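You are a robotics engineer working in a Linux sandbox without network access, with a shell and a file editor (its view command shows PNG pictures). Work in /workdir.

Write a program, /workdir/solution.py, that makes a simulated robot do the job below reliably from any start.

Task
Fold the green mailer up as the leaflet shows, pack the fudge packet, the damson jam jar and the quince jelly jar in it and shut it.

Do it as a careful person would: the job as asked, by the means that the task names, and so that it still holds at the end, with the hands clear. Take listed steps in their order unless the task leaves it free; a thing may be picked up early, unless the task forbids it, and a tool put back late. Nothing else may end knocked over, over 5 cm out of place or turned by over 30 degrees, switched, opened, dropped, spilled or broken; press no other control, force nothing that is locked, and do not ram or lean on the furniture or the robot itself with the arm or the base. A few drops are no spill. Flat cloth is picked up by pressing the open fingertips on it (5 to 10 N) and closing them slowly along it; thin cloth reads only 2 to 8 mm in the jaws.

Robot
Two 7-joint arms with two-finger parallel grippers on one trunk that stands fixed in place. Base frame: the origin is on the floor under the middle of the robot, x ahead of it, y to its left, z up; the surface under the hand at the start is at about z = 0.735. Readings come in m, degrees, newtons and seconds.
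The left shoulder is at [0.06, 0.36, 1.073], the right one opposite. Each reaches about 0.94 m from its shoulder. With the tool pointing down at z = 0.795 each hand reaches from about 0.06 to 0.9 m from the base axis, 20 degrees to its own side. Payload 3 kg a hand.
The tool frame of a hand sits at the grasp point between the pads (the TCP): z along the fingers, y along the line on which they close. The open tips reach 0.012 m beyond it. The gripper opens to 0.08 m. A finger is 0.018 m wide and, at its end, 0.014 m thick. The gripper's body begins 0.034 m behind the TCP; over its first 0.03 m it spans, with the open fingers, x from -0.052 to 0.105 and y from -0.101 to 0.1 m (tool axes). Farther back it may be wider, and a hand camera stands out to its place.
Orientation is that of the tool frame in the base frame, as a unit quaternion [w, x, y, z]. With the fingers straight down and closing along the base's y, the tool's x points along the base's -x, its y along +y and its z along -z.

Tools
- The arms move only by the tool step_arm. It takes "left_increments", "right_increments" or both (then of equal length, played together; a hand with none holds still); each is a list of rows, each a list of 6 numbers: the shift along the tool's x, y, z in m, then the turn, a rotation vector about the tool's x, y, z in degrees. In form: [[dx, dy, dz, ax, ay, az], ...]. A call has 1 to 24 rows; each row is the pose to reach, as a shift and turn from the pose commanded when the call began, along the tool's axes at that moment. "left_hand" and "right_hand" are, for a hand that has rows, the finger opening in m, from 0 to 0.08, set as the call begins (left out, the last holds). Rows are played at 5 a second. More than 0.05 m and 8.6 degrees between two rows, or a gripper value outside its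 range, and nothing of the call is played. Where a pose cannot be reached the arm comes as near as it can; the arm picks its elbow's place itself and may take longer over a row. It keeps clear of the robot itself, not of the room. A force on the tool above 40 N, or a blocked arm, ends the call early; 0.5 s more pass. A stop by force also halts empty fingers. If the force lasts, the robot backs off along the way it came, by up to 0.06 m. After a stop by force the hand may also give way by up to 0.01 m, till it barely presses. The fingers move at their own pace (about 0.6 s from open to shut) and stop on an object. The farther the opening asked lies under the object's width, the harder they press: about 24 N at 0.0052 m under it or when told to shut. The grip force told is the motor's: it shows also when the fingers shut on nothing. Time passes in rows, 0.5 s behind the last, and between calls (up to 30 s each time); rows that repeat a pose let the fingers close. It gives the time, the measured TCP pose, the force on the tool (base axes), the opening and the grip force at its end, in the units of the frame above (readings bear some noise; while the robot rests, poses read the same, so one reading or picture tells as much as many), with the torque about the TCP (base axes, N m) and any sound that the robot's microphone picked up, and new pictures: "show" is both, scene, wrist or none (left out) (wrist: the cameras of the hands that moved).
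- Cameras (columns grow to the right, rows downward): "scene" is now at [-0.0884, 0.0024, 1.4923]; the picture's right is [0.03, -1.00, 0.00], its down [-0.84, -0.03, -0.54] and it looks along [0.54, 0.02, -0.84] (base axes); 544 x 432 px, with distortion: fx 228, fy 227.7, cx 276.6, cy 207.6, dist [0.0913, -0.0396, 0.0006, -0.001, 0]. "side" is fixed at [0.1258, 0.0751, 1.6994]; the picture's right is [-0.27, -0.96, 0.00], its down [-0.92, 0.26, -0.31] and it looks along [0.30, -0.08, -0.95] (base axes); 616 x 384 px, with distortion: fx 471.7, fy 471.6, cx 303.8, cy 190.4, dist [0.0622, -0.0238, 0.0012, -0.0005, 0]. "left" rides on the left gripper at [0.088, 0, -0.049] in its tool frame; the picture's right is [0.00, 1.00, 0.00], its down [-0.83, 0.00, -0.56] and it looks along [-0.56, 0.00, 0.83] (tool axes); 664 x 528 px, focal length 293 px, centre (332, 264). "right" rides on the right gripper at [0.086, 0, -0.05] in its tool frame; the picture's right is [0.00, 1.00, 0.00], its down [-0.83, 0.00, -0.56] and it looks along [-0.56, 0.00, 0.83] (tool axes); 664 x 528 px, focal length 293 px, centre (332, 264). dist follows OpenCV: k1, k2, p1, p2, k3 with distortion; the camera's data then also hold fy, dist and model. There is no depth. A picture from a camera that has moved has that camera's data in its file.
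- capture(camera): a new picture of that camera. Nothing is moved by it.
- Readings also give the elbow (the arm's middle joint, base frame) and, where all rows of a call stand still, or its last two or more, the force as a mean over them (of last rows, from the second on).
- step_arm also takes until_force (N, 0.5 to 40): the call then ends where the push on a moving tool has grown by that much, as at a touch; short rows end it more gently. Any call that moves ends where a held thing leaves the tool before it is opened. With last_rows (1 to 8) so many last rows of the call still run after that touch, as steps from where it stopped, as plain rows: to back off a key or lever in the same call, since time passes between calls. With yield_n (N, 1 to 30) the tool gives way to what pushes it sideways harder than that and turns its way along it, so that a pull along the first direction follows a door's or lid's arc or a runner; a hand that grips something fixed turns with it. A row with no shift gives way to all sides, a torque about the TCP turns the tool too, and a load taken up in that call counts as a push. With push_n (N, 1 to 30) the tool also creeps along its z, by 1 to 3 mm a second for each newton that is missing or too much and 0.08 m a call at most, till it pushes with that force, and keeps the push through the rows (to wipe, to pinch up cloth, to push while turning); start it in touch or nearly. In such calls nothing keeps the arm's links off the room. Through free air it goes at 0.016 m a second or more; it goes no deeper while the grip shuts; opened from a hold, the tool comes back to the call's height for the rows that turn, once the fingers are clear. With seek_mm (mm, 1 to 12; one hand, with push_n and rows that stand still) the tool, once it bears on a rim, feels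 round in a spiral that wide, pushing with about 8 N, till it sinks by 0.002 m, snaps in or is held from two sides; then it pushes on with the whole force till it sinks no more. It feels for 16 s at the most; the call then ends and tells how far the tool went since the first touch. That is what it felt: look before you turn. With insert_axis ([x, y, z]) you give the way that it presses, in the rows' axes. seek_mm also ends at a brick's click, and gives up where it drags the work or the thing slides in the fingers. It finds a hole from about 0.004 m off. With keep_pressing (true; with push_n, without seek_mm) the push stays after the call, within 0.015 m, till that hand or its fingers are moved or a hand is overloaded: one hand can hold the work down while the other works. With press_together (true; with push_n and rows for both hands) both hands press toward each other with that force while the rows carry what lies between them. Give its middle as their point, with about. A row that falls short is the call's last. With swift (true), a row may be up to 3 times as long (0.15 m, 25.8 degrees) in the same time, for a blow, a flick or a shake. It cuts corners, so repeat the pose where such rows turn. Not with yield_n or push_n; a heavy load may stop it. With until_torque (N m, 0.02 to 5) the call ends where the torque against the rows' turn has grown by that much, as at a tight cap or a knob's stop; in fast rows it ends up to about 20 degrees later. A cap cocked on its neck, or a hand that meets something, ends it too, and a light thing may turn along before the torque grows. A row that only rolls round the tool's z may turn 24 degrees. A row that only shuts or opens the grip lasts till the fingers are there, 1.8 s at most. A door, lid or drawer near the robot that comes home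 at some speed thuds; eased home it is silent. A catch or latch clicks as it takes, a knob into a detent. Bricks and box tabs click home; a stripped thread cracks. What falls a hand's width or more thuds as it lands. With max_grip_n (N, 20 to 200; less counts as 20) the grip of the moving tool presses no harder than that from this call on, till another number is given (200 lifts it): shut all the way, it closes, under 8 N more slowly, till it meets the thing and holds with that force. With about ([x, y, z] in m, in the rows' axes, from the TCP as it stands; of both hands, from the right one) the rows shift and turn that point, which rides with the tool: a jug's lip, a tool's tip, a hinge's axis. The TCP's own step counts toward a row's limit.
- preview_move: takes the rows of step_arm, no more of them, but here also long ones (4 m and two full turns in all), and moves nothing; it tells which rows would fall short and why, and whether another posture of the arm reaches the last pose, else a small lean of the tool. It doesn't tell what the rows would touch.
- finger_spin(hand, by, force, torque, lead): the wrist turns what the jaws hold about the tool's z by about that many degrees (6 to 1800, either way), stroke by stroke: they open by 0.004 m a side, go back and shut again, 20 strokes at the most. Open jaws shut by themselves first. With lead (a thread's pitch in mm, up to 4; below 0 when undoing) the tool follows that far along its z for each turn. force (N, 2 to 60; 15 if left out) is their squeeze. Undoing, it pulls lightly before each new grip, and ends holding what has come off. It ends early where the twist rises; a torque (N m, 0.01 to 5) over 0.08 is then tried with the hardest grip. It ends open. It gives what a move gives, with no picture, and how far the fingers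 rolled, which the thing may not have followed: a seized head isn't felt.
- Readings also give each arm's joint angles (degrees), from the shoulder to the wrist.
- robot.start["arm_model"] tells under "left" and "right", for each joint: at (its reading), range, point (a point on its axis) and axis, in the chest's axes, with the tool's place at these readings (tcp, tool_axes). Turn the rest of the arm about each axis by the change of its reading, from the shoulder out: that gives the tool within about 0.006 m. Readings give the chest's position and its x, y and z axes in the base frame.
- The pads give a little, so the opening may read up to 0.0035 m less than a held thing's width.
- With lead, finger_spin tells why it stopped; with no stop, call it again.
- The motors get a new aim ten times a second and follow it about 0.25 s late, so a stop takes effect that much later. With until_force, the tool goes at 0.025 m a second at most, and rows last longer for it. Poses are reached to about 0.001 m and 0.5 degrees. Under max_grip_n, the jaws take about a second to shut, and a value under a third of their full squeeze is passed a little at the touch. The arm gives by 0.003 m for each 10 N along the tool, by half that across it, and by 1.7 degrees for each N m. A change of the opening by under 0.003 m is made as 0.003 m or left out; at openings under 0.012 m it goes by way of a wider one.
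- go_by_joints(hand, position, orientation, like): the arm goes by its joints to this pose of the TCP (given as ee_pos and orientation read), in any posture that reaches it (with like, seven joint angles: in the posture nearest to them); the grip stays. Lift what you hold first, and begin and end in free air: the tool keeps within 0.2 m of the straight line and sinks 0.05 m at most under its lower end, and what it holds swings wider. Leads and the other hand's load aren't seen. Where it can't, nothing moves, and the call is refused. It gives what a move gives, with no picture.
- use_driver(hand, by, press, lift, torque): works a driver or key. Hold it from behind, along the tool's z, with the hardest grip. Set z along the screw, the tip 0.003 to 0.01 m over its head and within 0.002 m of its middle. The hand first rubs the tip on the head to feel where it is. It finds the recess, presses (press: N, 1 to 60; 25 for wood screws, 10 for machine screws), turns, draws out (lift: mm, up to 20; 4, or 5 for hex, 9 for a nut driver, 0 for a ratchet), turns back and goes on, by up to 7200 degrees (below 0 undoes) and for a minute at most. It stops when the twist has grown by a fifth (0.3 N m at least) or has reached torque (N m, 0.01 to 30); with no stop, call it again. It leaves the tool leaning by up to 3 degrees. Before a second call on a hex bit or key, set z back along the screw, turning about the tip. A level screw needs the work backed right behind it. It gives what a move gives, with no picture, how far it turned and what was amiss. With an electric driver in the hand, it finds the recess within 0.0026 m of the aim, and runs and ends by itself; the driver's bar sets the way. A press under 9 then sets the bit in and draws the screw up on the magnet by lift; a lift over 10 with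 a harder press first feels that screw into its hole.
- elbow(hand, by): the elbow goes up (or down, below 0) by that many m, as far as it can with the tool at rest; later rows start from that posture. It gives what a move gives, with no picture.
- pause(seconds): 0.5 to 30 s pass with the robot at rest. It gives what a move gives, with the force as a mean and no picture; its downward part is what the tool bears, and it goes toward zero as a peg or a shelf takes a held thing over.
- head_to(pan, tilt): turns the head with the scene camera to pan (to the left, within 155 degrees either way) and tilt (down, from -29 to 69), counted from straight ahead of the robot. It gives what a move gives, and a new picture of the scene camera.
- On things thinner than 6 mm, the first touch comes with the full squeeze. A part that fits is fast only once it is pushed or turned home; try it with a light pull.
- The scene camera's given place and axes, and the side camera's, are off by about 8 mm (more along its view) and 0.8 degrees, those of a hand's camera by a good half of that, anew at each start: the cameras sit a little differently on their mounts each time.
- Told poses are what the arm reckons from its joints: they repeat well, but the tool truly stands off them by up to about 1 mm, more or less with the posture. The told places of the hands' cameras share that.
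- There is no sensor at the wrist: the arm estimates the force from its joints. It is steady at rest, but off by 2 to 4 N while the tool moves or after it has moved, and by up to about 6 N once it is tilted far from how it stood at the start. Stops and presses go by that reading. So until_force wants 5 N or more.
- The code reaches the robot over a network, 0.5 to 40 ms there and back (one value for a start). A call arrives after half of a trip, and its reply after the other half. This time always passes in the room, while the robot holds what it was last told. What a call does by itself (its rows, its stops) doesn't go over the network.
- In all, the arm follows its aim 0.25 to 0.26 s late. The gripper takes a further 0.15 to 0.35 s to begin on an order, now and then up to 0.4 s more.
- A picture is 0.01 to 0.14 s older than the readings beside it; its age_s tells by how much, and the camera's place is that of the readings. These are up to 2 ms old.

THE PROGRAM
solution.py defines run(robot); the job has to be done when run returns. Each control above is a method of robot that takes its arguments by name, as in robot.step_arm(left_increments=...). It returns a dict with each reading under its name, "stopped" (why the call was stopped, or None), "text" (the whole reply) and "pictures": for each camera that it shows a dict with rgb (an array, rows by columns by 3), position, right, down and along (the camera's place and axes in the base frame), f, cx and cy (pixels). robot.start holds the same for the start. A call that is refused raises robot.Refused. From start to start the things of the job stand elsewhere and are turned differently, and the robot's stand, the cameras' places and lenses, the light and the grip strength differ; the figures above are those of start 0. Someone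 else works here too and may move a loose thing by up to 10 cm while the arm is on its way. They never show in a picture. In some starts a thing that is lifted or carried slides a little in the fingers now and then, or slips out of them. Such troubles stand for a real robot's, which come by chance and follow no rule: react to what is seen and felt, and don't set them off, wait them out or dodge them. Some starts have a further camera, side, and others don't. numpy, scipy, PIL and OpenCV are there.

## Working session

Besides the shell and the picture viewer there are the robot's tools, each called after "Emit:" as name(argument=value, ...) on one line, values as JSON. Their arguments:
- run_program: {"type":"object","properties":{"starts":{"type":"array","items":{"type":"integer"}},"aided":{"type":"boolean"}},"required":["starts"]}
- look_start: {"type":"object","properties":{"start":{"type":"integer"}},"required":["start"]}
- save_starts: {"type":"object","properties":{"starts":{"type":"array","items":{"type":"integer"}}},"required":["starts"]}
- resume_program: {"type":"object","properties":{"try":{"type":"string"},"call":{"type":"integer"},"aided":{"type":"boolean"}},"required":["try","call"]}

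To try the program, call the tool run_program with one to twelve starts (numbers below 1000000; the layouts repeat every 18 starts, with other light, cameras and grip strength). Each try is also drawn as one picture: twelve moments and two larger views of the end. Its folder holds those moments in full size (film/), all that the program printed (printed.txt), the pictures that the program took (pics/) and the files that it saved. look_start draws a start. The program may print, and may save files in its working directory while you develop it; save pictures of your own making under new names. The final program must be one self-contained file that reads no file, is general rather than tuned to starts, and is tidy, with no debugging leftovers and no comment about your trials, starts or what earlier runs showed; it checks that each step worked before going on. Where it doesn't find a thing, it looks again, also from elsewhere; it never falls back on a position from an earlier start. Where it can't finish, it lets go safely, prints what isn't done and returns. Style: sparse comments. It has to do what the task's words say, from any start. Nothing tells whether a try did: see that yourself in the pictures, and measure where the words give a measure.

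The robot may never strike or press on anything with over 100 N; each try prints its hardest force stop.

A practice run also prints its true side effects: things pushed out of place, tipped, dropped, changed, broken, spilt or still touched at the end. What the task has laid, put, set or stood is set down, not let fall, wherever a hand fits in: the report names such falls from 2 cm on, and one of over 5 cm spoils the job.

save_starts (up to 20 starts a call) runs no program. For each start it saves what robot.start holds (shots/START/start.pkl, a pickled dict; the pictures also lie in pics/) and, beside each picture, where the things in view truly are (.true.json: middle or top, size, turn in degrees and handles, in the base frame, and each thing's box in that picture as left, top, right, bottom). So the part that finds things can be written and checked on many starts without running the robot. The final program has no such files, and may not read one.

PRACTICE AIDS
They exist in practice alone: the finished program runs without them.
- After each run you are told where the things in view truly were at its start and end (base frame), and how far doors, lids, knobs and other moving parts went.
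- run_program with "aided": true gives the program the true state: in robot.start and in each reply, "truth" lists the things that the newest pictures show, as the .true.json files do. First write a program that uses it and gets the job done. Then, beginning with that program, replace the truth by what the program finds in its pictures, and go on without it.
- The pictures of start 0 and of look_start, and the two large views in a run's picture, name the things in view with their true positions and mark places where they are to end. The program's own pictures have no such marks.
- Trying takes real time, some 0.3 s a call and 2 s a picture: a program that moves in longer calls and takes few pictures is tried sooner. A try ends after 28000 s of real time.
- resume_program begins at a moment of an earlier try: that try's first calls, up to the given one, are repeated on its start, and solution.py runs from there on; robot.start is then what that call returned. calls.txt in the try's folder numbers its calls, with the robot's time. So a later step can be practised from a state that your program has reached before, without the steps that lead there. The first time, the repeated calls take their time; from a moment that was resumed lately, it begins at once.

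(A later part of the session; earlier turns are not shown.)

```bash
cd /workdir/p; wc -l *.py; cat a_base.py
```

```text
  277 a_base.py
  122 b_flat.py
  243 c_side.py
   14 d_pack.py
   31 dry.py
   82 e_shut.py
   13 mk.py
   32 off.py
   13 t1.py
   10 t2.py
   10 t3.py
  200 v_eye.py
  103 w_look.py
   14 x1.py
   14 x2.py
  113 x_item.py
    3 y_main.py
   89 z_dbg.py
 1383 total
import re

import numpy as np
import cv2
from scipy.ndimage import map_coordinates
from scipy.spatial.transform import Rotation

TABLE, MIDDLE, TIP = 735.0, 10.0, 12.3
DOWN = np.diag([-1.0, 1.0, -1.0])
HANDS = ('left', 'right')
CAMERAS = (*HANDS, 'scene')
SIGN = {'left': 1, 'right': -1}
# Corners of the gripper's body, plug and camera in the tool frame.
BULK = np.array([(x, s * y, z) for s in (-1, 1) for x, y, z in (
    (-20, 100, -34), (20, 100, -34), (-32, 100, -92), (32, 100, -92), (-52, 17, -40), (72, 16, -36), (108, 16, -36))])


class Trouble(Exception):
    """A step did not come out as planned."""


def vec(*a):
    return np.array(a, float)


def cs(a):
    return np.cos(np.radians(a))


def sn(a):
    return np.sin(np.radians(a))


def wrap(a, period=360):
    return (a + period / 2) % period - period / 2


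def turn(axis, a):
    x, y, z = axis
    k = np.array([[0, -z, y], [z, 0, -x], [-y, x, 0.0]])
    return np.eye(3) + sn(a) * k + (1 - cs(a)) * k @ k


def rx(a):
    return turn((1, 0, 0), a)


def ry(a):
    return turn((0, 1, 0), a)


def rz(a):
    return turn((0, 0, 1), a)


def hand(camera, toward=0, lean=0):
    """Fingers down, camera at one azimuth, the wrist leaning toward another."""
    return turn((-sn(toward), cs(toward), 0), lean) @ rz(camera - 180) @ DOWN


def at(R, point, x=0, y=0):
    """The pose that puts the point x, y of the fingertips' end face there."""
    return np.asarray(point, float) - R @ vec(x, y, TIP), R


def shifted(pose, *d):
    return pose[0] + vec(*d), pose[1]


# The mailer's own frame, in mm: x along the base, y toward the lid.
HINGES = {'front': ('base', (0, -49), (-1, 0)), 'back': ('base', (0, 49), (1, 0)),
          'lid': ('back', (0, 112), (1, 0)), 'flap': ('lid', (0, 206.6), (1, 0))}
for _end, _s in (('L', -1), ('R', 1)):
    for _name, _parent, _x in (('fear', 'front', 87.4), ('bear', 'back', 87.4), ('out', 'base', 90.8),
                               ('top', 'out' + _end, 153.8), ('in', 'top' + _end, 160.6), ('wing', 'lid', 79.6)):
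        HINGES[_name + _end] = (_parent, (_s * _x, 0), (0, -_s))


def panel(name, folds):
    if name == 'base':
        return np.eye(3), vec(0, 0, 1.5)
    parent, point, axis = HINGES[name]
    R, t = panel(parent, folds)
    Q, point = turn((*axis, 0), folds.get(name, 0)), vec(*point, 0)
    return R @ Q, t + R @ (point - Q @ point)


def on(name, folds, x, y, z=0):
    """Where a point of the flat blank is once the card is folded."""
    R, t = panel(name, folds)
    return R @ vec(x, y, z) + t


def against(R, name, folds, x, y, face=-1, gap=0):
    """The pose in which the shut fingertips touch a panel's outer (-1) or inner face."""
    normal = panel(name, folds)[0][:, 2] * face
    off = 1.5 + gap + 9 * abs(normal @ R[:, 0]) + 14 * abs(normal @ R[:, 1])
    return at(R, on(name, folds, x, y) + normal * off)


class Rig:
    """The two arms, moved in mm in a frame that lies on the table."""

    def __init__(self, robot):
        self.robot, self.now = robot, robot.start
        self.origin, self.axes = vec(0, 0, 735), np.eye(3)
        self.goal = {h: self.measured(h) for h in HANDS}
        self.heard = ''
        self.mounts = {camera: np.zeros(6) for camera in CAMERAS}
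        self.box, *self.items = things()
        self.folds = {}
        self.site, self.turning = vec(470, 60), None

    def call(self, name, **kw):
        reply = getattr(self.robot, name)(**kw)
        if 'left_ee_pos' in reply:
            self.now = reply
        return reply

    def frame(self, x=0, y=0, yaw=0):
        self.origin, self.axes = vec(x, y, self.origin[2]), rz(yaw)

    def measured(self, h):
        w, x, y, z = self.now[h + '_orientation']
        return 1000 * vec(*self.now[h + '_ee_pos']), Rotation.from_quat([x, y, z, w]).as_matrix()

    def local(self, pose):
        return self.axes.T @ (pose[0] - self.origin), self.axes.T @ pose[1]

    def world(self, pose):
        return self.origin + self.axes @ pose[0], self.axes @ pose[1]

    def pose(self, h):
        return self.local(self.measured(h))

    def aim(self, h):
        return self.local(self.goal[h])

    def force(self, h):
        return self.axes.T @ vec(*self.now[h + '_wrist_force'])

    def opening(self, h):
        return 1000 * self.now[h + '_opening']

    def rows(self, paths, step, swing):
        """Cuts paths with equally many poses into rows that are played together."""
        rows, last = {h: [] for h in paths}, dict(self.goal)
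        for poses in zip(*paths.values()):
            ends = {h: self.world(p) for h, p in zip(paths, poses)}
            spin = {h: Rotation.from_matrix(last[h][1].T @ R).as_rotvec() for h, (_, R) in ends.items()}
            n = max(max(np.linalg.norm(ends[h][0] - last[h][0]) / step, np.degrees(np.linalg.norm(spin[h])) / swing)
                    for h in ends)
            n = max(1, int(np.ceil(n - 1e-6)))
            for h, (p, _) in ends.items():
                p0, R0 = last[h]
                rows[h] += [(p0 + (p - p0) * i / n, R0 @ Rotation.from_rotvec(spin[h] * i / n).as_matrix())
                            for i in range(1, n + 1)]
            last.update(ends)
        return rows

    def move(self, paths, step=40, swing=8, jaws=None, strict=True, **kw):
        """Follows the paths. Unless strict, a stop or a pose out of reach only ends the move."""
        rows, jaws = self.rows(paths, step, swing), jaws or {}
        self.heard = ''
        if min((BULK @ R[2]).min() + p[2] for h in rows for p, R in rows[h]) < self.origin[2] - 1:
            raise Trouble('the hand would meet the table')
        args = {h + '_hand': jaws[h] / 1000 for h in jaws if jaws[h] is not None}
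        jolts = 0
        for _ in range(40):
            for h in paths:
                p0, R0 = self.goal[h]
                args[h + '_increments'] = [
                    [*map(float, R0.T @ (p - p0) / 1000), *map(float, Rotation.from_matrix(R0.T @ R).as_rotvec(degrees=True))]
                    for p, R in rows[h][:24]]
            reply = self.call('step_arm', **args, **kw)
            self.heard += reply['text']
            stop, short = reply['stopped'], 'as far as the arm can' in reply['text']
            if not stop and not short:
                self.goal.update({h: rows[h][:24][-1] for h in paths})
                rows, args = {h: rows[h][24:] for h in paths}, {}
                if not any(rows.values()):
                    return True
                continue
            trace(self, reply)  #D
            wanted, self.goal = self.goal, {h: self.measured(h) for h in HANDS}
            # A stop also relaxes the idle hand, which has to bear down again.
            for h in set(HANDS) - set(paths):
                if np.linalg.norm(wanted[h][0] - self.goal[h][0]) > 1.5:
                    self.go(h, self.local(wanted[h]), step=3)
            if not strict:
                return False
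            # Card that gives way between the jaws is taken for a lost load, and one jolt may be card that caught.
            jolts += 'left the tool' not in (stop or '')
            if short or jolts > 1:
                raise Trouble('a pose is out of reach' if short else 'the arm met something')
            done = int(re.search(r'row (\d+)', stop + reply['text']).group(1)) - 1
            rows = self.rows({h: [*map(self.local, rows[h][done:])] for h in paths}, step, swing)
        raise Trouble('the arm keeps being stopped')

    def go(self, h, *poses, step=40, swing=8, jaws=None, **kw):
        return self.move({h: poses}, step, swing, {h: jaws}, **kw)

    def by(self, h, *d, **kw):
        return self.go(h, shifted(self.aim(h), *d), **kw)

    def grip(self, h, jaws, rows=4, **kw):
        return self.go(h, *[self.aim(h)] * rows, jaws=jaws, **kw)

    def probe(self, h, step, most, force=4):
        """Goes on in steps until the hand bears on something; the first step has to be free."""
        way = vec(*step) / np.linalg.norm(step)
        self.by(h, *step)
        free = self.force(h)
        for _ in range(most):
            self.by(h, *step)
            if (free - self.force(h)) @ way > force:
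                return self.pose(h)[0]
        raise Trouble('nothing was felt where it should be')

    def posture(self, h, pose, swivel=0):
        """How cramped a pose in the base frame is, and its joint angles with the elbow up."""
        model = {k: np.array(v, float) for k, v in self.robot.start['arm_model'][h].items()}
        low, high = model['range'].T
        chest, axes = 1000 * vec(*self.robot.start['chest position']), np.array(self.robot.start['chest axes']).T
        goal, facing = axes.T @ (pose[0] - chest), axes.T @ pose[1]
        found = []
        for q5, q7 in ((0, -30), (70, -130), (-70, 60), (70, 20), (-70, -100), (130, -140), (-130, -20)):
            q = vec(0, 25, swivel, 130, q5, 40, q7)
            for _ in range(40):
                R, t, points, spins = np.eye(3), np.zeros(3), [], []
                for point, axis, a in zip(1000 * model['point'], model['axis'], q - model['at']):
                    points.append(R @ point + t)
                    spins.append(R @ axis / np.linalg.norm(axis))
                    Q = turn(spins[-1], a)
                    R, t = Q @ R, Q @ (t - points[-1]) + points[-1]
                tcp = R @ (1000 * model['tcp']) + t
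                miss = np.r_[goal - tcp, 300 * Rotation.from_matrix(facing @ model['tool_axes'] @ R.T).as_rotvec()]
                if np.linalg.norm(miss) < 1:
                    cramp = np.maximum(0, 40 - np.minimum(q - low, high - q)).sum()
                    found.append((abs(q[4]) + 3 * cramp + 5 * max(0, 10 - q[5]), [*map(float, q)]))
                    break
                J = np.vstack([np.cross(spins, tcp - np.array(points)).T, 300 * np.array(spins).T])
                J[:, 2] = 0
                d = np.degrees(J.T @ np.linalg.solve(J @ J.T + 100 * np.eye(6), miss))
                q = np.clip(q + d * min(1, 20 / np.abs(d).max()), low + 3, high - 3)
        return min(found, default=(np.inf, None))

    def jump(self, h, pose, swivel=0):
        """A long way through free air, gone by the joints so that the elbow does not wander."""
        p, R = self.world(pose)
        x, y, z, w = map(float, Rotation.from_matrix(R).as_quat())
        like = self.posture(h, (p, R), swivel)[1] or self.posture(h, (p, R), 25 - swivel)[1]
        if not like:
            print('  NO POSTURE', h, p.round())  #D
            return self.go(h, pose)
        try:
            reply = self.call('go_by_joints', hand=h, position=[*map(float, p / 1000)], orientation=[w, x, y, z], like=like)
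        except self.robot.Refused:
            print('  REFUSED jump', h, p.round())  #D
            return self.go(h, pose)
        self.goal[h] = self.measured(h)
        if np.abs(vec(*like) - self.now[h + '_joint angles']).max() > 30: print('  POSTURE', np.round(like)); say(self, '', h)  #D
        if reply['stopped']:
            trace(self, reply)  #D
            raise Trouble('the arm met something')

    def rise(self, h, height, step=40):
        p, R = self.aim(h)
        if p[2] < height - 1:
            self.go(h, (vec(*p[:2], height), R), step=step)

    def travel(self, h, pose, height, jaws=None, swivel=0):
        """Up to that height, across, and down to the pose."""
        self.rise(h, height)
        self.jump(h, (vec(*pose[0][:2], max(height, pose[0][2])), pose[1]), swivel)
        self.go(h, (vec(*pose[0][:2], min(max(height, pose[0][2]), pose[0][2] + 35)), pose[1]), jaws=jaws)
        self.go(h, pose, step=12)
```

```bash
cd /workdir/p; cat b_flat.py c_side.py
```

```text
def slide_blank(rig):
    """Two fingertips slide the flat blank to the middle and turn it, stroke by stroke, until its lid points left."""
    hub, end = vec(0, 40, 0), vec(rig.turning, MIDDLE, 0)
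    for _ in range(12):
        see(rig)
        start, left = rig.box.place() + rig.axes @ hub - (0, 0, TABLE), wrap(-rig.box['yaw'])
        if abs(left) < 5 and np.linalg.norm(end - start) < 15:
            return
        a = left / max(1, np.ceil(abs(left) / 62))
        rig.frame()

        def poses(point, t, z):
            line = a * (t - .5)
            return {h: at(hand(180 + line, line + 90 * SIGN[h], 8), point + rz(line) @ vec(0, 115 * SIGN[h], z), y=21 * SIGN[h])
                    for h in HANDS}

        def play(*marks, **kw):
            return rig.move({h: [poses(*m)[h] for m in marks] for h in HANDS}, **kw)

        for h in sorted(HANDS, key=lambda h: -SIGN[h] * (start[1] - MIDDLE)):
            rig.jump(h, poses(start, 0, 120)[h])
        play((start, 0, 12), jaws=dict.fromkeys(HANDS, 14))
        play((start, 0, -.5), step=3)
        if play(*[(end, t, -.5) for t in np.linspace(0, 1, 2 + int(abs(a) / 4))], step=10, strict=False):
            rig.box.update(zip(('x', 'y', 'yaw'), (*(end - rz(a - left) @ hub)[:2], a - left)))
        rig.move({h: [shifted(rig.aim(h), 0, 0, z) for z in (12, 120)] for h in HANDS})
        rest(rig, *HANDS)
    raise Trouble('the blank did not slide into place')


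def hold_down(rig, h, point, toward, force=18, jaws=45):
    """Presses two fingertips on flat card, with the wrist leaning out of the way."""
    R = hand(toward + 180, toward, 45)
    rig.travel(h, at(R, (*point, 15), -9), 150, jaws)
    rig.go(h, at(R, (*point, 3 - force / 2.4), -9), step=3)


def pad(lean, y, z):
    """The pose that puts the lower edge of the outer open finger's pad there."""
    return at(hand(180, -90, lean), (40, y, z), y=-40)


def lift_edge(rig):
    """A pad bears on the front edge and carries it up until the back crease keeps it off the table."""
    rig.travel('right', pad(3, -124, 7), 100, 80)
    floor = rig.probe('right', (0, 0, -2.5), 5)[2] - pad(3, 0, 0)[0][2]
    rig.go('right', pad(3, -121, floor + .1))
    crease = rig.probe('right', (0, 2.5, 0), 7)[1] - pad(3, 0, 0)[0][1] + 160.3

    def arc(a):
        r = 161 - np.interp(a, (0, 30), (3, 5))
        return pad(3, crease - r * cs(a), floor + .1 + r * sn(a))

    rig.go('right', arc(0), step=1)
    rig.go('right', *map(arc, np.r_[1:8, 8:49:2]), shifted(arc(48), 0, -30, 6), step=8)
    return crease - 49


def wall_pose(base, wall, height=47, x=40, camera=180):
    """The pose that holds the front wall at one slope while the base is rolled up to another."""
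    p = vec(x, 49 - 98 * cs(base) - height * cs(wall), 1.5 + 98 * sn(base) + height * sn(wall))
    return p, rx(90 - wall) @ hand(camera)


def scoop_wall(rig):
    """The same finger goes under the raised edge, carries it up, and the jaws shut on the wall."""
    def under(a, lean):
        return pad(lean, 49 - 161 * cs(a) + 27 * sn(lean), 161 * sn(a) - 27 * cs(lean))

    rig.travel('right', pad(40, -150, 14), 80, swivel=0)
    rig.go('right', pad(40, -102, 14), *[under(a, 42) for a in (14, 20, 26, 33)], step=8)
    look(rig,'under','right')  #D
    rig.grip('right', 0)


def roll(rig, height, *slopes, **kw):
    """Carries the held front wall through these pairs of base and wall slopes."""
    path = [wall_pose(*(np.array(a) + t * np.subtract(b, a)), height)
            for a, b in zip(slopes, slopes[1:]) for t in np.linspace(0, 1, 9)[1:]]
    rig.go('right', *path, step=10, swing=5, **kw)


def crease_back(rig):
    """Rolls the base up over the lid, and returns how high up the front wall is held."""
    _, y, z = rig.pose('right')[0]
    height = np.hypot(49 - y, z - 1.5) - 98
    roll(rig, height, (47, 48), (74, 72), (44, 48))
    rig.by('left', 0, 0, 20, step=10)
    hold_down(rig, 'left', (-45, 198), 90, 15, 70)
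    roll(rig, height, (44, 48), (92, 86))
    height = rig.probe('right', (0, 0, -2.5), 9, 7)[2] - 99.5
    print('height', height); look(rig,'92','right','scene')  #D
    roll(rig, height, (92, 86), (118, 100), strict=False)
    say(rig,'118',*HANDS); look(rig,'118','right','scene')  #D
    rig.call('pause', seconds=30)
    roll(rig, height, (108, 95), (70, 70))
    return height


def crease_walls(rig):
    """Creases the back and front walls, and sets the mailer down with its front away from the robot."""
    see(rig)
    hold_down(rig, 'left', (20, 80), 90, 17, 60)
    print('crease', lift_edge(rig)); look(rig,'edge','right')  #D
    scoop_wall(rig)
    print('opening', rig.opening('right'))  #D
    height = crease_back(rig)
    rig.by('left', 0, 0, 20, step=10)
    rig.by('left', 0, 70, 60)
    rest(rig, 'left')
    roll(rig, height + 4, (70, 70), (30, 85), (0, 92))
    height = rig.probe('right', (0, 0, -2.5), 9, 8)[2] - 1.5
    roll(rig, height, (0, 92), (0, 106))
    rig.call('pause', seconds=30)
    roll(rig, height, (0, 106), (0, 75))
    see(rig, 'left', 'scene', front=75, back=55)
    carry(rig, 'right', (*rig.site, 90))
    let_go(rig, 'right')
    rest(rig, 'right')
    see(rig, front=62, back=56)


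WORKER = {1: 'left', -1: 'right'}
END = {1: 'R', -1: 'L'}


def front_grip(s, slope, height=47):
    """Holds the front wall at the end away from side s."""
    return on('front', {'front': slope}, -s * (68 if s < 0 else 56), -49 - height), rx(90 - slope) @ hand(90 + 90 * s, 90 + 90 * s, 25)


def drawn_back(pose, by):
    return pose[0] - by * pose[1][:, 2], pose[1]


def take_front(rig, s, slope):
    """Comes down leaning outward, so that the camera passes a side wall that stands."""
    h, held = WORKER[-s], max(slope, 62)
    first = np.clip(slope - 14, 62, 66)
    R, line = front_grip(s, first)[1], min(slope, max(first, slope - 10))
    rig.travel(h, (front_grip(s, line, 95)[0], R), 200, 54, 25)
    rig.go(h, (front_grip(s, line)[0], R), (front_grip(s, slope)[0], front_grip(s, held)[1]), step=10, swing=5)
    rig.grip(h, 0)
    rig.go(h, front_grip(s, held), step=5)


def let_go(rig, h, jaws=40):
    rig.grip(h, jaws, 3)
    up = np.cross((1, 0, 0), rig.aim(h)[1][:, 1])
    rig.by(h, *(60 * up * np.sign(up[2])), step=20)


def carry(rig, h, target):
    """Moves the held mailer to a place and heading."""
    held, yaw = rig.aim(h), np.degrees(np.arctan2(rig.axes[1, 0], rig.axes[0, 0]))
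    start, path = vec(*rig.origin[:2], yaw), []
    way = vec(*target) - start
    way[2] = wrap(way[2])
    for t in np.linspace(0, 1, 13):
        rig.frame(*(start + t * way))
        path.append(rig.world(shifted(held, 0, 0, 4)))
    rig.go(h, *map(rig.local, path), held, step=20)
    rig.box.update(zip(('x', 'y', 'yaw'), target))


def sideways(s, lean=58):
    return hand(90 + 90 * s, 90 - 90 * s, lean)


def fold_ears(rig, s):
    h, R, folds = WORKER[s], sideways(s), rig.box
    for ear, wall, y in (('bear', 'back', 1), ('fear', 'front', -1)):
        def pose(e, gap=0):
            p, _ = against(R, ear + END[s], {**folds, ear + END[s]: e}, s * 119.4, y * 70, gap=gap)
            up = vec(0, y * cs(folds[wall]), sn(folds[wall]))
            return p + up * (36 - p[2]) / up[2], R

        before = shifted(pose(0, 16), s * 40, 0, 3)
        if y > 0:
            rig.travel(h, before, 150, 0)
        else:
            rig.go(h, before)
        rig.go(h, pose(0, 16), *map(pose, range(10, 121, 10)), step=8)
        rig.by(h, s * 65, 0, 5)


def raise_side(rig, s):
    h, other, R, name = WORKER[s], WORKER[-s], sideways(s), END[s]

    def pose(a, r):
        return against(R, 'out' + name, {'out' + name: a}, s * (90.8 + r), 0)

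    rig.go(h, at(R, (s * 250, 0, 45)))
    rig.by(other, 0, 0, 75, step=15)
    rig.go(h, at(R, (s * 250, 0, 27)), at(R, (s * 190, 0, 27)), step=20)
    rig.by(other, 0, 0, -75, step=10)
    rig.go(h, *[pose(a, np.interp(a, (20, 40, 55, 90), (100, 88, 66, 52))) for a in range(20, 121, 5)], step=10)
    rig.call('pause', seconds=25)
    rig.go(h, shifted(pose(120, 52), s * 70, 0, 60), at(R, (s * 230, 0, 140)))


def prepare_sides(rig):
    """On each side the ears are creased inward and the outer wall upward, while the other hand holds the front."""
    for s in 1, -1:
        h, end = WORKER[s], END[s]
        take_front(rig, s, rig.box['front'])
        if s < 0:
            let_go(rig, h)
            rest(rig, h)
        see(rig, h, 'scene', front=max(62, rig.box['front']))
        fold_ears(rig, s)
        raise_side(rig, s)
        rest(rig, h)
        see(rig, h, 'scene', **{'fear' + end: 80, 'bear' + end: 80, 'out' + end: 62, 'top' + end: 3, 'in' + end: 3})


def lid_push(s, slope, back=0):
    """One open finger bears on the outside of the wing away from side s."""
    R = hand(90 + 90 * s, 90 + 90 * s, 40)
    return at(R, on('back', {'back': slope}, -s * 88, 174) - vec(0, 28, 0) - back * R[:, 2])


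def raise_lid(rig, s, slope):
    h = WORKER[-s]
    rig.travel(h, shifted(lid_push(s, slope, 60), 0, 28, 0), 220, 56)
    rig.go(h, shifted(lid_push(s, slope), 0, 28, 0), step=15)
    rig.go(h, *[lid_push(s, a) for a in np.linspace(slope + 8, 94, 10)], step=6)


def straddle(s, x, y, z, lean=0):
    """Fingers either side of the side wall; x, y, z place the middle between their tips."""
    return at(ry(-s * lean) @ hand(-90, -90, 22) @ rz(-s * lean), (s * x, y, z))


def hook(rig, s, y, z, lean=0):
    """The inner finger draws the inner wall over the ears and down."""
    h = WORKER[s]
    rig.travel(h, straddle(s, 240, y, 86), 200, 64, 25)
    way = (195, 88), (155, 106), (129, 107), (112, 101), (102, 88), (98, 73), (94, 58), (88, 50)
    rig.go(h, *[straddle(s, a, y, b) for a, b in way], straddle(s, 87.7, y, z, lean), step=10)


def bear(rig, h, force):
    """Sets the downward push of a hand; true if a click was heard."""
    for _ in range(12):
        miss = force - rig.force(h)[2]
        if abs(miss) < 1.5:
            break
        moved = rig.by(h, 0, 0, -np.clip(miss / 3.3, -4, 2.5), step=1, strict=False)
        if 'click' in rig.heard:
            return True
        if not moved and 'limit' in rig.heard:
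            break
    return False


def trap_ears(rig, s):
    """Rolls the first side over while the front and back walls stand, so that it keeps both up."""
    h, other = WORKER[s], WORKER[-s]
    rig.go(other, front_grip(s, 90), step=3)
    hook(rig, s, -18, 42, 5)
    rig.probe(h, (0, 0, -2), 12, 12)
    st(rig,s,'palm')  #D
    rig.grip(other, 20)
    rig.by(h, 0, 3, 0, step=1)
    let_go(rig, other, 26)
    rest(rig, other)
    raise_lid(rig, s, rig.box['back'])
    st(rig,s,'lid')  #D
    rig.by(h, 0, 3, -2, step=2)
    rig.grip(h, 26, 5)
    (p, R), Q, palm = rig.aim(h), ry(3.3 * s), vec(11 * s, -49, 64)
    p = palm + Q @ (p - palm) + vec(1.5 * s, 0, 0)
    rig.go(h, (p, Q @ R), (p + vec(s, 0, 1), straddle(s, 0, 0, 0)[1]), step=1, swing=1)
    rig.by(other, 0, 25, 0, step=5)
    rig.by(other, -60 * s, 30, 60)
    rest(rig, other)
    st(rig,s,'P')  #D
    centre_palm(rig, s)


def centre_palm(rig, s):
    """With the front wall held, the palm moves from the roll's end to its middle."""
    h = WORKER[s]
    take_front(rig, s, 82)
    rig.go(WORKER[-s], front_grip(s, 89), step=3)
    bear(rig, h, 9)
    rig.grip(h, 18, 12); st(rig,s,'18')
    z = rig.pose(h)[0][2] - straddle(s, 0, 0, 0)[0][2]
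    rig.go(h, straddle(s, 87.4, -15, z + 5), step=1.5); st(rig,s,'up')
    rig.go(h, straddle(s, 87.4, 0, z + 4.5), step=3); st(rig,s,'moved')


def latch(rig, s):
    """The jaws sweep the tab over its slot and then hold it there lightly while the palm presses it home."""
    h = WORKER[s]

    def loosen(jaws):
        rig.grip(h, jaws, 8)
        rig.goal[h] = rig.measured(h)

    for jaws in (9, 0, 0):
        rig.grip(h, jaws, 8); st(rig,s,'shut')
        for _ in range(4):
            if rig.opening(h) > 11:
                rig.by(h, 0, 0, .8); st(rig,s,'jam')
        if rig.opening(h) > 11:
            loosen(rig.opening(h) + 3)
            continue
        for more in (.2, .6, 1):
            if rig.now[h + '_grip_force'] > 12:
                bear(rig, h, 15)
                loosen(rig.opening(h) + more); st(rig,s,'light')
        if bear(rig, h, 30):
            return
        st(rig,s,'30')
        loosen(16); st(rig,s,'open')
        if bear(rig, h, 37):
            return
        st(rig,s,'37')
        bear(rig, h, 6)
        rig.by(h, 0, 0, 4, step=2)
    raise Trouble('the tab did not click into its slot')


def leave_side(rig, s):
    h = WORKER[s]
    rig.grip(h, 50)
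    rig.by(h, 0, -20, 75, step=15)
    rest(rig, h)


def rolled(s):
    return {k + END[s]: 90 for k in ('fear', 'bear', 'out', 'top', 'in')}


def hook_left(rig):
    trap_ears(rig, -1)


def latch_left(rig):
    latch(rig, -1)
    leave_side(rig, -1)
    see(rig, front=86, back=86, **rolled(-1))


def hook_right(rig):
    take_front(rig, 1, rig.box['front'])
    let_go(rig, 'left')
    rig.go('right', front_grip(1, 89), step=3)
    rest(rig, 'left')
    see(rig, 'left', 'scene', front=89)
    hook(rig, 1, 0, 31)
    rig.grip('left', 26)
    let_go(rig, 'right', 26)
    rest(rig, 'right')
    st(rig,1,'hooked')  #D


def latch_right(rig):
    latch(rig, 1)
    leave_side(rig, 1)
    see(rig, front=90, back=90, **rolled(1))
```

```bash
cd /workdir/p; cat d_pack.py e_shut.py y_main.py z_dbg.py mk.py
```

```text
def stow(rig, h, R, down, end, width):
    """Lowers what the hand holds into the box where there is room, and slides it to its place."""
    rig.by(h, 0, 0, 12, step=5)
    rig.by(h, 0, 0, 130, step=16)
    rig.jump(h, at(R, (down[0], down[1] - 15, 165)), 25)
    rig.go(h, at(R, (*down[:2], 100)), step=12)
    rig.go(h, at(R, down), step=7)
    rig.go(h, at(R, end), step=5)
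    say(rig,'down',h)
    rig.grip(h, width + 4)
    rig.go(h, at(R, (*end[:2], 75)), step=12)
    rig.go(h, at(R, (end[0], end[1] - 30, 150)))


LID = vec(0, 50, 0)


def above(s, lean=0):
    return rx(lean) @ hand(90 - 90 * s, 90 - 90 * s, 10)


def hold_flap(rig, s):
    h = WORKER[s]
    rig.travel(h, at(above(s), LID + (0, 0, 185)), 250, 40, 25)
    rig.grip(h, 0)


def swing(R, hinge, outward, a, jaws, gap=0):
    """The pose in which the front finger has carried a tab round its hinge by that angle."""
    along, normal = outward * cs(a) - vec(0, sn(a), 0), outward * sn(a) + vec(0, cs(a), 0)
    return at(R, hinge + 38 * along + normal * (1.5 + gap + 7 * abs(cs(a))) + vec(0, jaws / 2 + 7, 0))


def crease_wing(rig, s, last):
    """One finger carries the wing round, then the jaws squeeze it toward the lid until it keeps a right angle."""
    h, R, hinge, outward = WORKER[s], sideways(s, 86), LID + (s * 79.6, 0, 112), vec(s, 0, 0)
    start = swing(R, hinge, outward, 0, 60, 14)
    rig.travel(h, shifted(start, s * 50, 0, 0), 200, 60, 25)
    rig.go(h, start, *[swing(R, hinge, outward, a, 60) for a in range(10, 121, 10)], step=8)
    rig.go(h, at(R, hinge + (-28 * s, -5, 0)), step=5)
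    for jaws in (44, 30, 20, 10, 0):
        if jaws >= last:
            rig.go(h, *[at(R, hinge + (-28 * s, max(jaws / 2 - 35, min(2 - jaws / 2, -1.5)), 0))] * 3, jaws=jaws, step=5)


def leave_wing(rig, s):
    rig.grip(WORKER[s], 60)
    rig.by(WORKER[s], s * 90, 0, 0, step=15)
    rest(rig, WORKER[s])


def vee(s, lid, flap, jaws, x=0):
    """The pose in which one fingertip bears on the lid and the other on the flap."""
    R, folds = above(s, .85 * lid), {'back': 89.5, 'lid': lid, 'flap': flap}
    ridge, across = on('lid', folds, x, 206.6), R[:, 1] * np.sign(R[1, 1])
    normals = -np.array([panel(k, folds)[0][1:, 2] for k in ('lid', 'flap')])
    yz = np.linalg.solve(normals, 1.5 - jaws / 2 * (normals @ across[1:]) * (1, -1))
    return at(R, ridge + (0, *yz))


def shut(rig, s):
    h, R, hinge, up = WORKER[s], above(s), LID + (-15 * s, 0, 159), vec(0, 0, 1)
    rig.grip(h, 60)
    rig.by(h, 0, 0, 45, step=15)
    start = swing(R, hinge, up, 0, 60, 12)
    rig.go(h, shifted(start, 0, 0, 35), start, step=15)
    rig.go(h, *[swing(R, hinge, up, a, 60) for a in range(10, 111, 10)], step=8)
    look(rig,'110',h,'scene',only=ONLY); say(rig,'',h)
    rig.go(h, *[vee(s, -1, 112, 29, -15 * s)] * 4, jaws=29, step=5)
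    look(rig,'V',h,'scene',only=ONLY); say(rig,'',h)
    rig.grip(WORKER[-s], 60)
    rig.by(WORKER[-s], -s * 70, 0, 0, step=15)
    look(rig,'V',h,'scene',only=ONLY); see(rig,'left','right','scene'); mark('V')
    lower_lid(rig, s)


def lower_lid(rig, s):
    h, other = WORKER[s], WORKER[-s]
    R = sideways(-s, 75)
    rig.go(other, at(R, (-s * 120, -5, 95)), at(R, (-s * 86, -5, 83)), jaws=44, step=12)
    rig.probe(other, (0, 0, -2), 10, 9); say(rig,'pin',other)
    for a,b in((6,20),(20,40),(40,52),(52,60)):
        rig.go(h, *[vee(s, l, 114, 29, -15 * s) for l in np.linspace(a, b, 6)], step=6)
        look(rig,f'L{b} {gf(rig,h)} {rig.force(h).round()}',h,'scene',only=ONLY)
    mark('in')

    def press(lid, lean):
        R = above(s, lean)
        return at(R, on('lid', {'back': 89.5, 'lid': lid}, -15 * s, 189, -1.5), y=14.5 * np.sign(R[1, 1]))

    rig.go(h, press(63, 45), press(67, 30), press(72, 15), step=3, swing=5); look(rig,f'72 {rig.force(h).round()}',h,'scene',only=ONLY)
    rig.go(h, press(80, 8), press(86, 3), step=3); look(rig,f'86 {rig.force(h).round()}',h,'scene',only=ONLY)
    print(rig.probe(h,(0,0,-1.5),10,10)); look(rig,'press',h,'scene',only=ONLY)
    rig.call('pause',seconds=30); rig.by(h,0,0,40,step=10); look(rig,'free',h,'scene',only=ONLY); rig.by(other,-40*s,0,40); rest(rig,*HANDS); rig.call('pause',seconds=30); look(rig,'end',h,'scene',only=ONLY)


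STAGES = clear_table, slide_blank, crease_walls, prepare_sides, hook_left, latch_left, hook_right, latch_right

import json, time as _time, traceback
TRUE={'base':'green mailer','front':'front wall','back':'back wall','lid':'lid','flap':'tuck flap'}
for n,w in(('L','left'),('R','right')):
    for k,v in(('fear','front ear'),('bear','back ear'),('out','outer wall'),('top','wall top'),('in','inner wall'),('wing','lid wing')): TRUE[k+n]=w+' '+v
MID={'base':(0,0),'front':(0,-80),'back':(0,80.6),'lid':(0,159.4)}
for n,s in(('L',-1),('R',1)):
    for k,v in(('fear',(108.8,-79)),('bear',(108.8,79)),('out',(122.4,0)),('top',(157.3,0)),('in',(191.3,0)),('wing',(102.5,159.1))): MID[k+n]=(s*v[0],v[1])
TH,NEW,COUNT,LOG,STATES={},{},[0],{},{}
_call=Rig.call
def _counted(self,name,**kw):
    COUNT[0]+=1; r=_call(self,name,**kw)
    if name=='capture':
        LOG[COUNT[0]]=r.get('truth') or []
        for x in LOG[COUNT[0]]: k=x['name'].replace('green mailer ',''); TH[k]=NEW[k]=x
    else: NEW.clear()
    return r
Rig.call=_counted
def extra(t): return ' | '.join(l for l in t.split('\n') if l and not l.startswith(('time','left_','right_','chest','head','left joints','right joints','stops so','truth')))
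def trace(rig,reply):
    if 'as was asked' in (reply['stopped'] or ''): return
    print('  MSG',COUNT[0],extra(reply['text'])[:200]); say(rig,'  ',*HANDS)
def say(rig,tag,*hs):
    for h in hs: print(f"{tag} {h[0]} p={rig.pose(h)[0].round().astype(int)} F={rig.force(h).round().astype(int)} o={rig.opening(h):.0f} q={np.round(rig.now[h+'_joint angles']).astype(int)}".replace('  ',' '))
def true_box(TH=TH,new=NEW):
    folds={k:TH[v]['now'] for k,v in TRUE.items() if 'now' in TH.get(v,{})}
    def fresh(k): return k=='base' or (TRUE[k] in new and fresh(HINGES[k][0]))
    ks=[k for k in MID if TRUE[k] in new and fresh(k)]
    m=TH.get('green mailer')
    if m is None: return None,folds
    if len(ks)<2: return (m['centre'][0]*1000,m['centre'][1]*1000,m['yaw']),folds
    P=np.array([on(k,folds,*MID[k])[:2] for k in ks]); Q=np.array([new[TRUE[k]]['centre'][:2] for k in ks])*1000
    a=(P-P.mean(0))@[1,1j]; b=(Q-Q.mean(0))@[1,1j]; yaw=np.degrees(np.angle((b*a.conj()).sum()))
    pose=(*(Q.mean(0)-rz(yaw)[:2,:2]@P.mean(0)),yaw)
    for w,e in(('back','bear'),('front','fear')):
        for k in(e+'L',e+'R'):
            if TRUE[w] not in new and TRUE[k] in new:
                c=rz(-yaw)@(vec(*new[TRUE[k]]['centre'])*1000-vec(*pose[:2],735))
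                folds[w]=min(np.arange(0,120,.5),key=lambda a:np.linalg.norm(on(k,{**folds,w:a},*MID[k])-c)); TH[TRUE[w]]={'now':folds[w]}
    return pose,folds
def error(rig,tag,item=None):
    if not TH:
        t=rig.box if item is None else item
        return print(COUNT[0],tag,t.name[:6],' '.join(f'{k}={v:.0f}' for k,v in t.items() if abs(v)>4 and k!='z'))
    if item is not None:
        x=TH.get(item.name)
        if x: print(COUNT[0],tag,item.name[:6],f"at {item['x']:.0f},{item['y']:.0f} err {item['x']-1000*x['centre'][0]:.1f},{item['y']-1000*x['centre'][1]:.1f}",f"{wrap(item['yaw']-x['yaw'],180):.1f}"*(item.period>10),f"tilt{x['tilt']}"*(x['tilt']>0))
        return
    pose,folds=true_box(); b=rig.box; d=rz(-pose[2])@vec(b['x']-pose[0],b['y']-pose[1],0)
    print(COUNT[0],tag,f"at {pose[0]:.0f},{pose[1]:.0f},{pose[2]:.0f} err {d[0]:.1f},{d[1]:.1f},{wrap(b['yaw']-pose[2]):.1f}",' '.join(f"{k}={v:.0f}{'?'*(TRUE[k] not in NEW)}"+f"({b[k]-v:+.0f})"*int(abs(b[k]-v)>3) for k,v in folds.items() if abs(v)>4 or abs(b[k]-v)>4),f"t{TH['green mailer']['tilt']}"*(TH['green mailer']['tilt']>0))
def look(rig,tag,*cams,only=None):
    if not TH: return
    for c in cams or ('scene',): rig.call('capture',camera=c)
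    pose,folds=true_box(); m=TH['green mailer']
    d=rig.axes.T@(vec(*pose[:2],735)-rig.origin)
    print(COUNT[0],tag,' '.join(f"{k}={v:.0f}{'?'*(TRUE[k] not in NEW)}" for k,v in folds.items() if abs(v)>2.5 and (only is None or k in only.split())),f"|{d[0]:.0f},{d[1]:.0f},{wrap(pose[2]-np.degrees(np.arctan2(rig.axes[1,0],rig.axes[0,0]))):.1f}",f"t{m['tilt']}"*(m['tilt']>0))
def gf(rig,h): return f"g={rig.now[h+'_grip_force']:.1f}"+' CLICK'*('click' in rig.heard)
VERBOSE=False
def st(rig,s,t):
    A=WORKER[s]; e=END[s]
    F=rig.force(A).round(); M=(rig.axes.T@rig.now[A+'_moment']).round(2); g=gf(rig,A); tail=f"{g} op{rig.opening(A):.1f} {rig.pose(A)[0].round()} {F} {M}"
    if not TH or not VERBOSE: return print(COUNT[0],t,tail)
    for c in CAMERAS: rig.call('capture',camera=c)
    pose,f=true_box(); f={**dict.fromkeys(TRUE,np.nan),**f}; o=f['out'+e]; t2=o+f['top'+e]; i=t2+f['in'+e]
    d=rig.axes.T@(vec(*pose[:2],735)-rig.origin)
    q=lambda k:'?'*(TRUE[k] not in NEW)
    print(COUNT[0],t,f"f{f['front']:.0f}{q('front')} b{f['back']:.0f}{q('back')} l{f['lid']:.0f} o{o:.1f}{q('out'+e)} t{f['top'+e]:.1f}{q('top'+e)} tab{q('in'+e)}={90.83+63.02*cs(o)+6.78*cs(t2)+63.9*cs(i):.2f},{1.5+63.02*sn(o)+6.78*sn(t2)+63.9*sn(i):.1f}",tail,f"box{d[0]:.0f},{d[1]:.0f},{wrap(pose[2]-np.degrees(np.arctan2(rig.axes[1,0],rig.axes[0,0]))):.1f}",'T%s'%TH['green mailer']['tilt'])
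def mark(rig,name):
    STATES[name]=dict(call=COUNT[0],mounts={k:v.tolist() for k,v in rig.mounts.items()},things=[{k:float(v) for k,v in t.items()} for t in (rig.box,*rig.items)],
        origin=rig.origin.tolist(),axes=rig.axes.tolist(),site=list(map(float,rig.site)),folds=dict(rig.folds),more={k:float(v) for k,v in vars(rig).items() if isinstance(v,(float,int))},aided=bool(TH))
    print('@',COUNT[0],name,f"t={rig.now['time']:.0f}")
def restore(rig,S):
    COUNT[0]=S['call']; rig.origin,rig.axes,rig.site=np.array(S['origin']),np.array(S['axes']),np.array(S['site']); vars(rig).update(S['more']); rig.folds=S.get('folds',dict(front=62,back=56))
    for k,v in S['mounts'].items(): rig.mounts[k][:]=v
    for t,v in zip((rig.box,*rig.items),S['things']): t.update(v)
    for x in rig.robot.start.get('truth') or (): TH[x['name'].replace('green mailer ','')]=x
RESUME=STOP=None
def run(robot):
    rig=Rig(robot); names=[f.__name__ for f in STAGES]; first=0
    if RESUME: restore(rig,RESUME[1]); first=names.index(RESUME[0])
    try:
        for f in STAGES[first:]:
            if f.__name__==STOP: break
            mark(rig,f.__name__); f(rig)
        else: print('DONE')
        mark(rig,STOP or 'end')
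    except Exception as e:
        print('FAILED',COUNT[0],repr(e),[f'{x.name}:{x.lineno}' for x in traceback.extract_tb(e.__traceback__)][1:])
    json.dump(STATES,open('states.json','w')); json.dump(LOG,open('truth.json','w'))
#!/usr/bin/env python3
"""mk.py [stop=STAGE] [run=N from=STAGE] [v=1] [x=extra.py]"""
import sys,json,glob
a=dict(x.split('=') for x in sys.argv[1:])
files='a_base v_eye w_look x_item b_flat c_side d_pack e_shut y_main z_dbg'.split()
s=''.join(open(f'/workdir/p/{f}.py').read() for f in files)
if 'x' in a: s+=open('/workdir/p/'+a['x']).read()
if 'stop' in a: s+=f"STOP={a['stop']!r}\n"
if 'v' in a: s+="VERBOSE=True\n"
if 'run' in a:
    d=glob.glob(f"/workdir/runs/{int(a['run']):03d}_*")[0]; S=json.load(open(d+'/states.json'))[a['from']]
    s+=f"RESUME={(a.get('as',a['from']),S)!r}\n"; print(d.split('/')[-1],S['call'])
open('/workdir/solution.py','w').write(s); compile(s,'s','exec')
```

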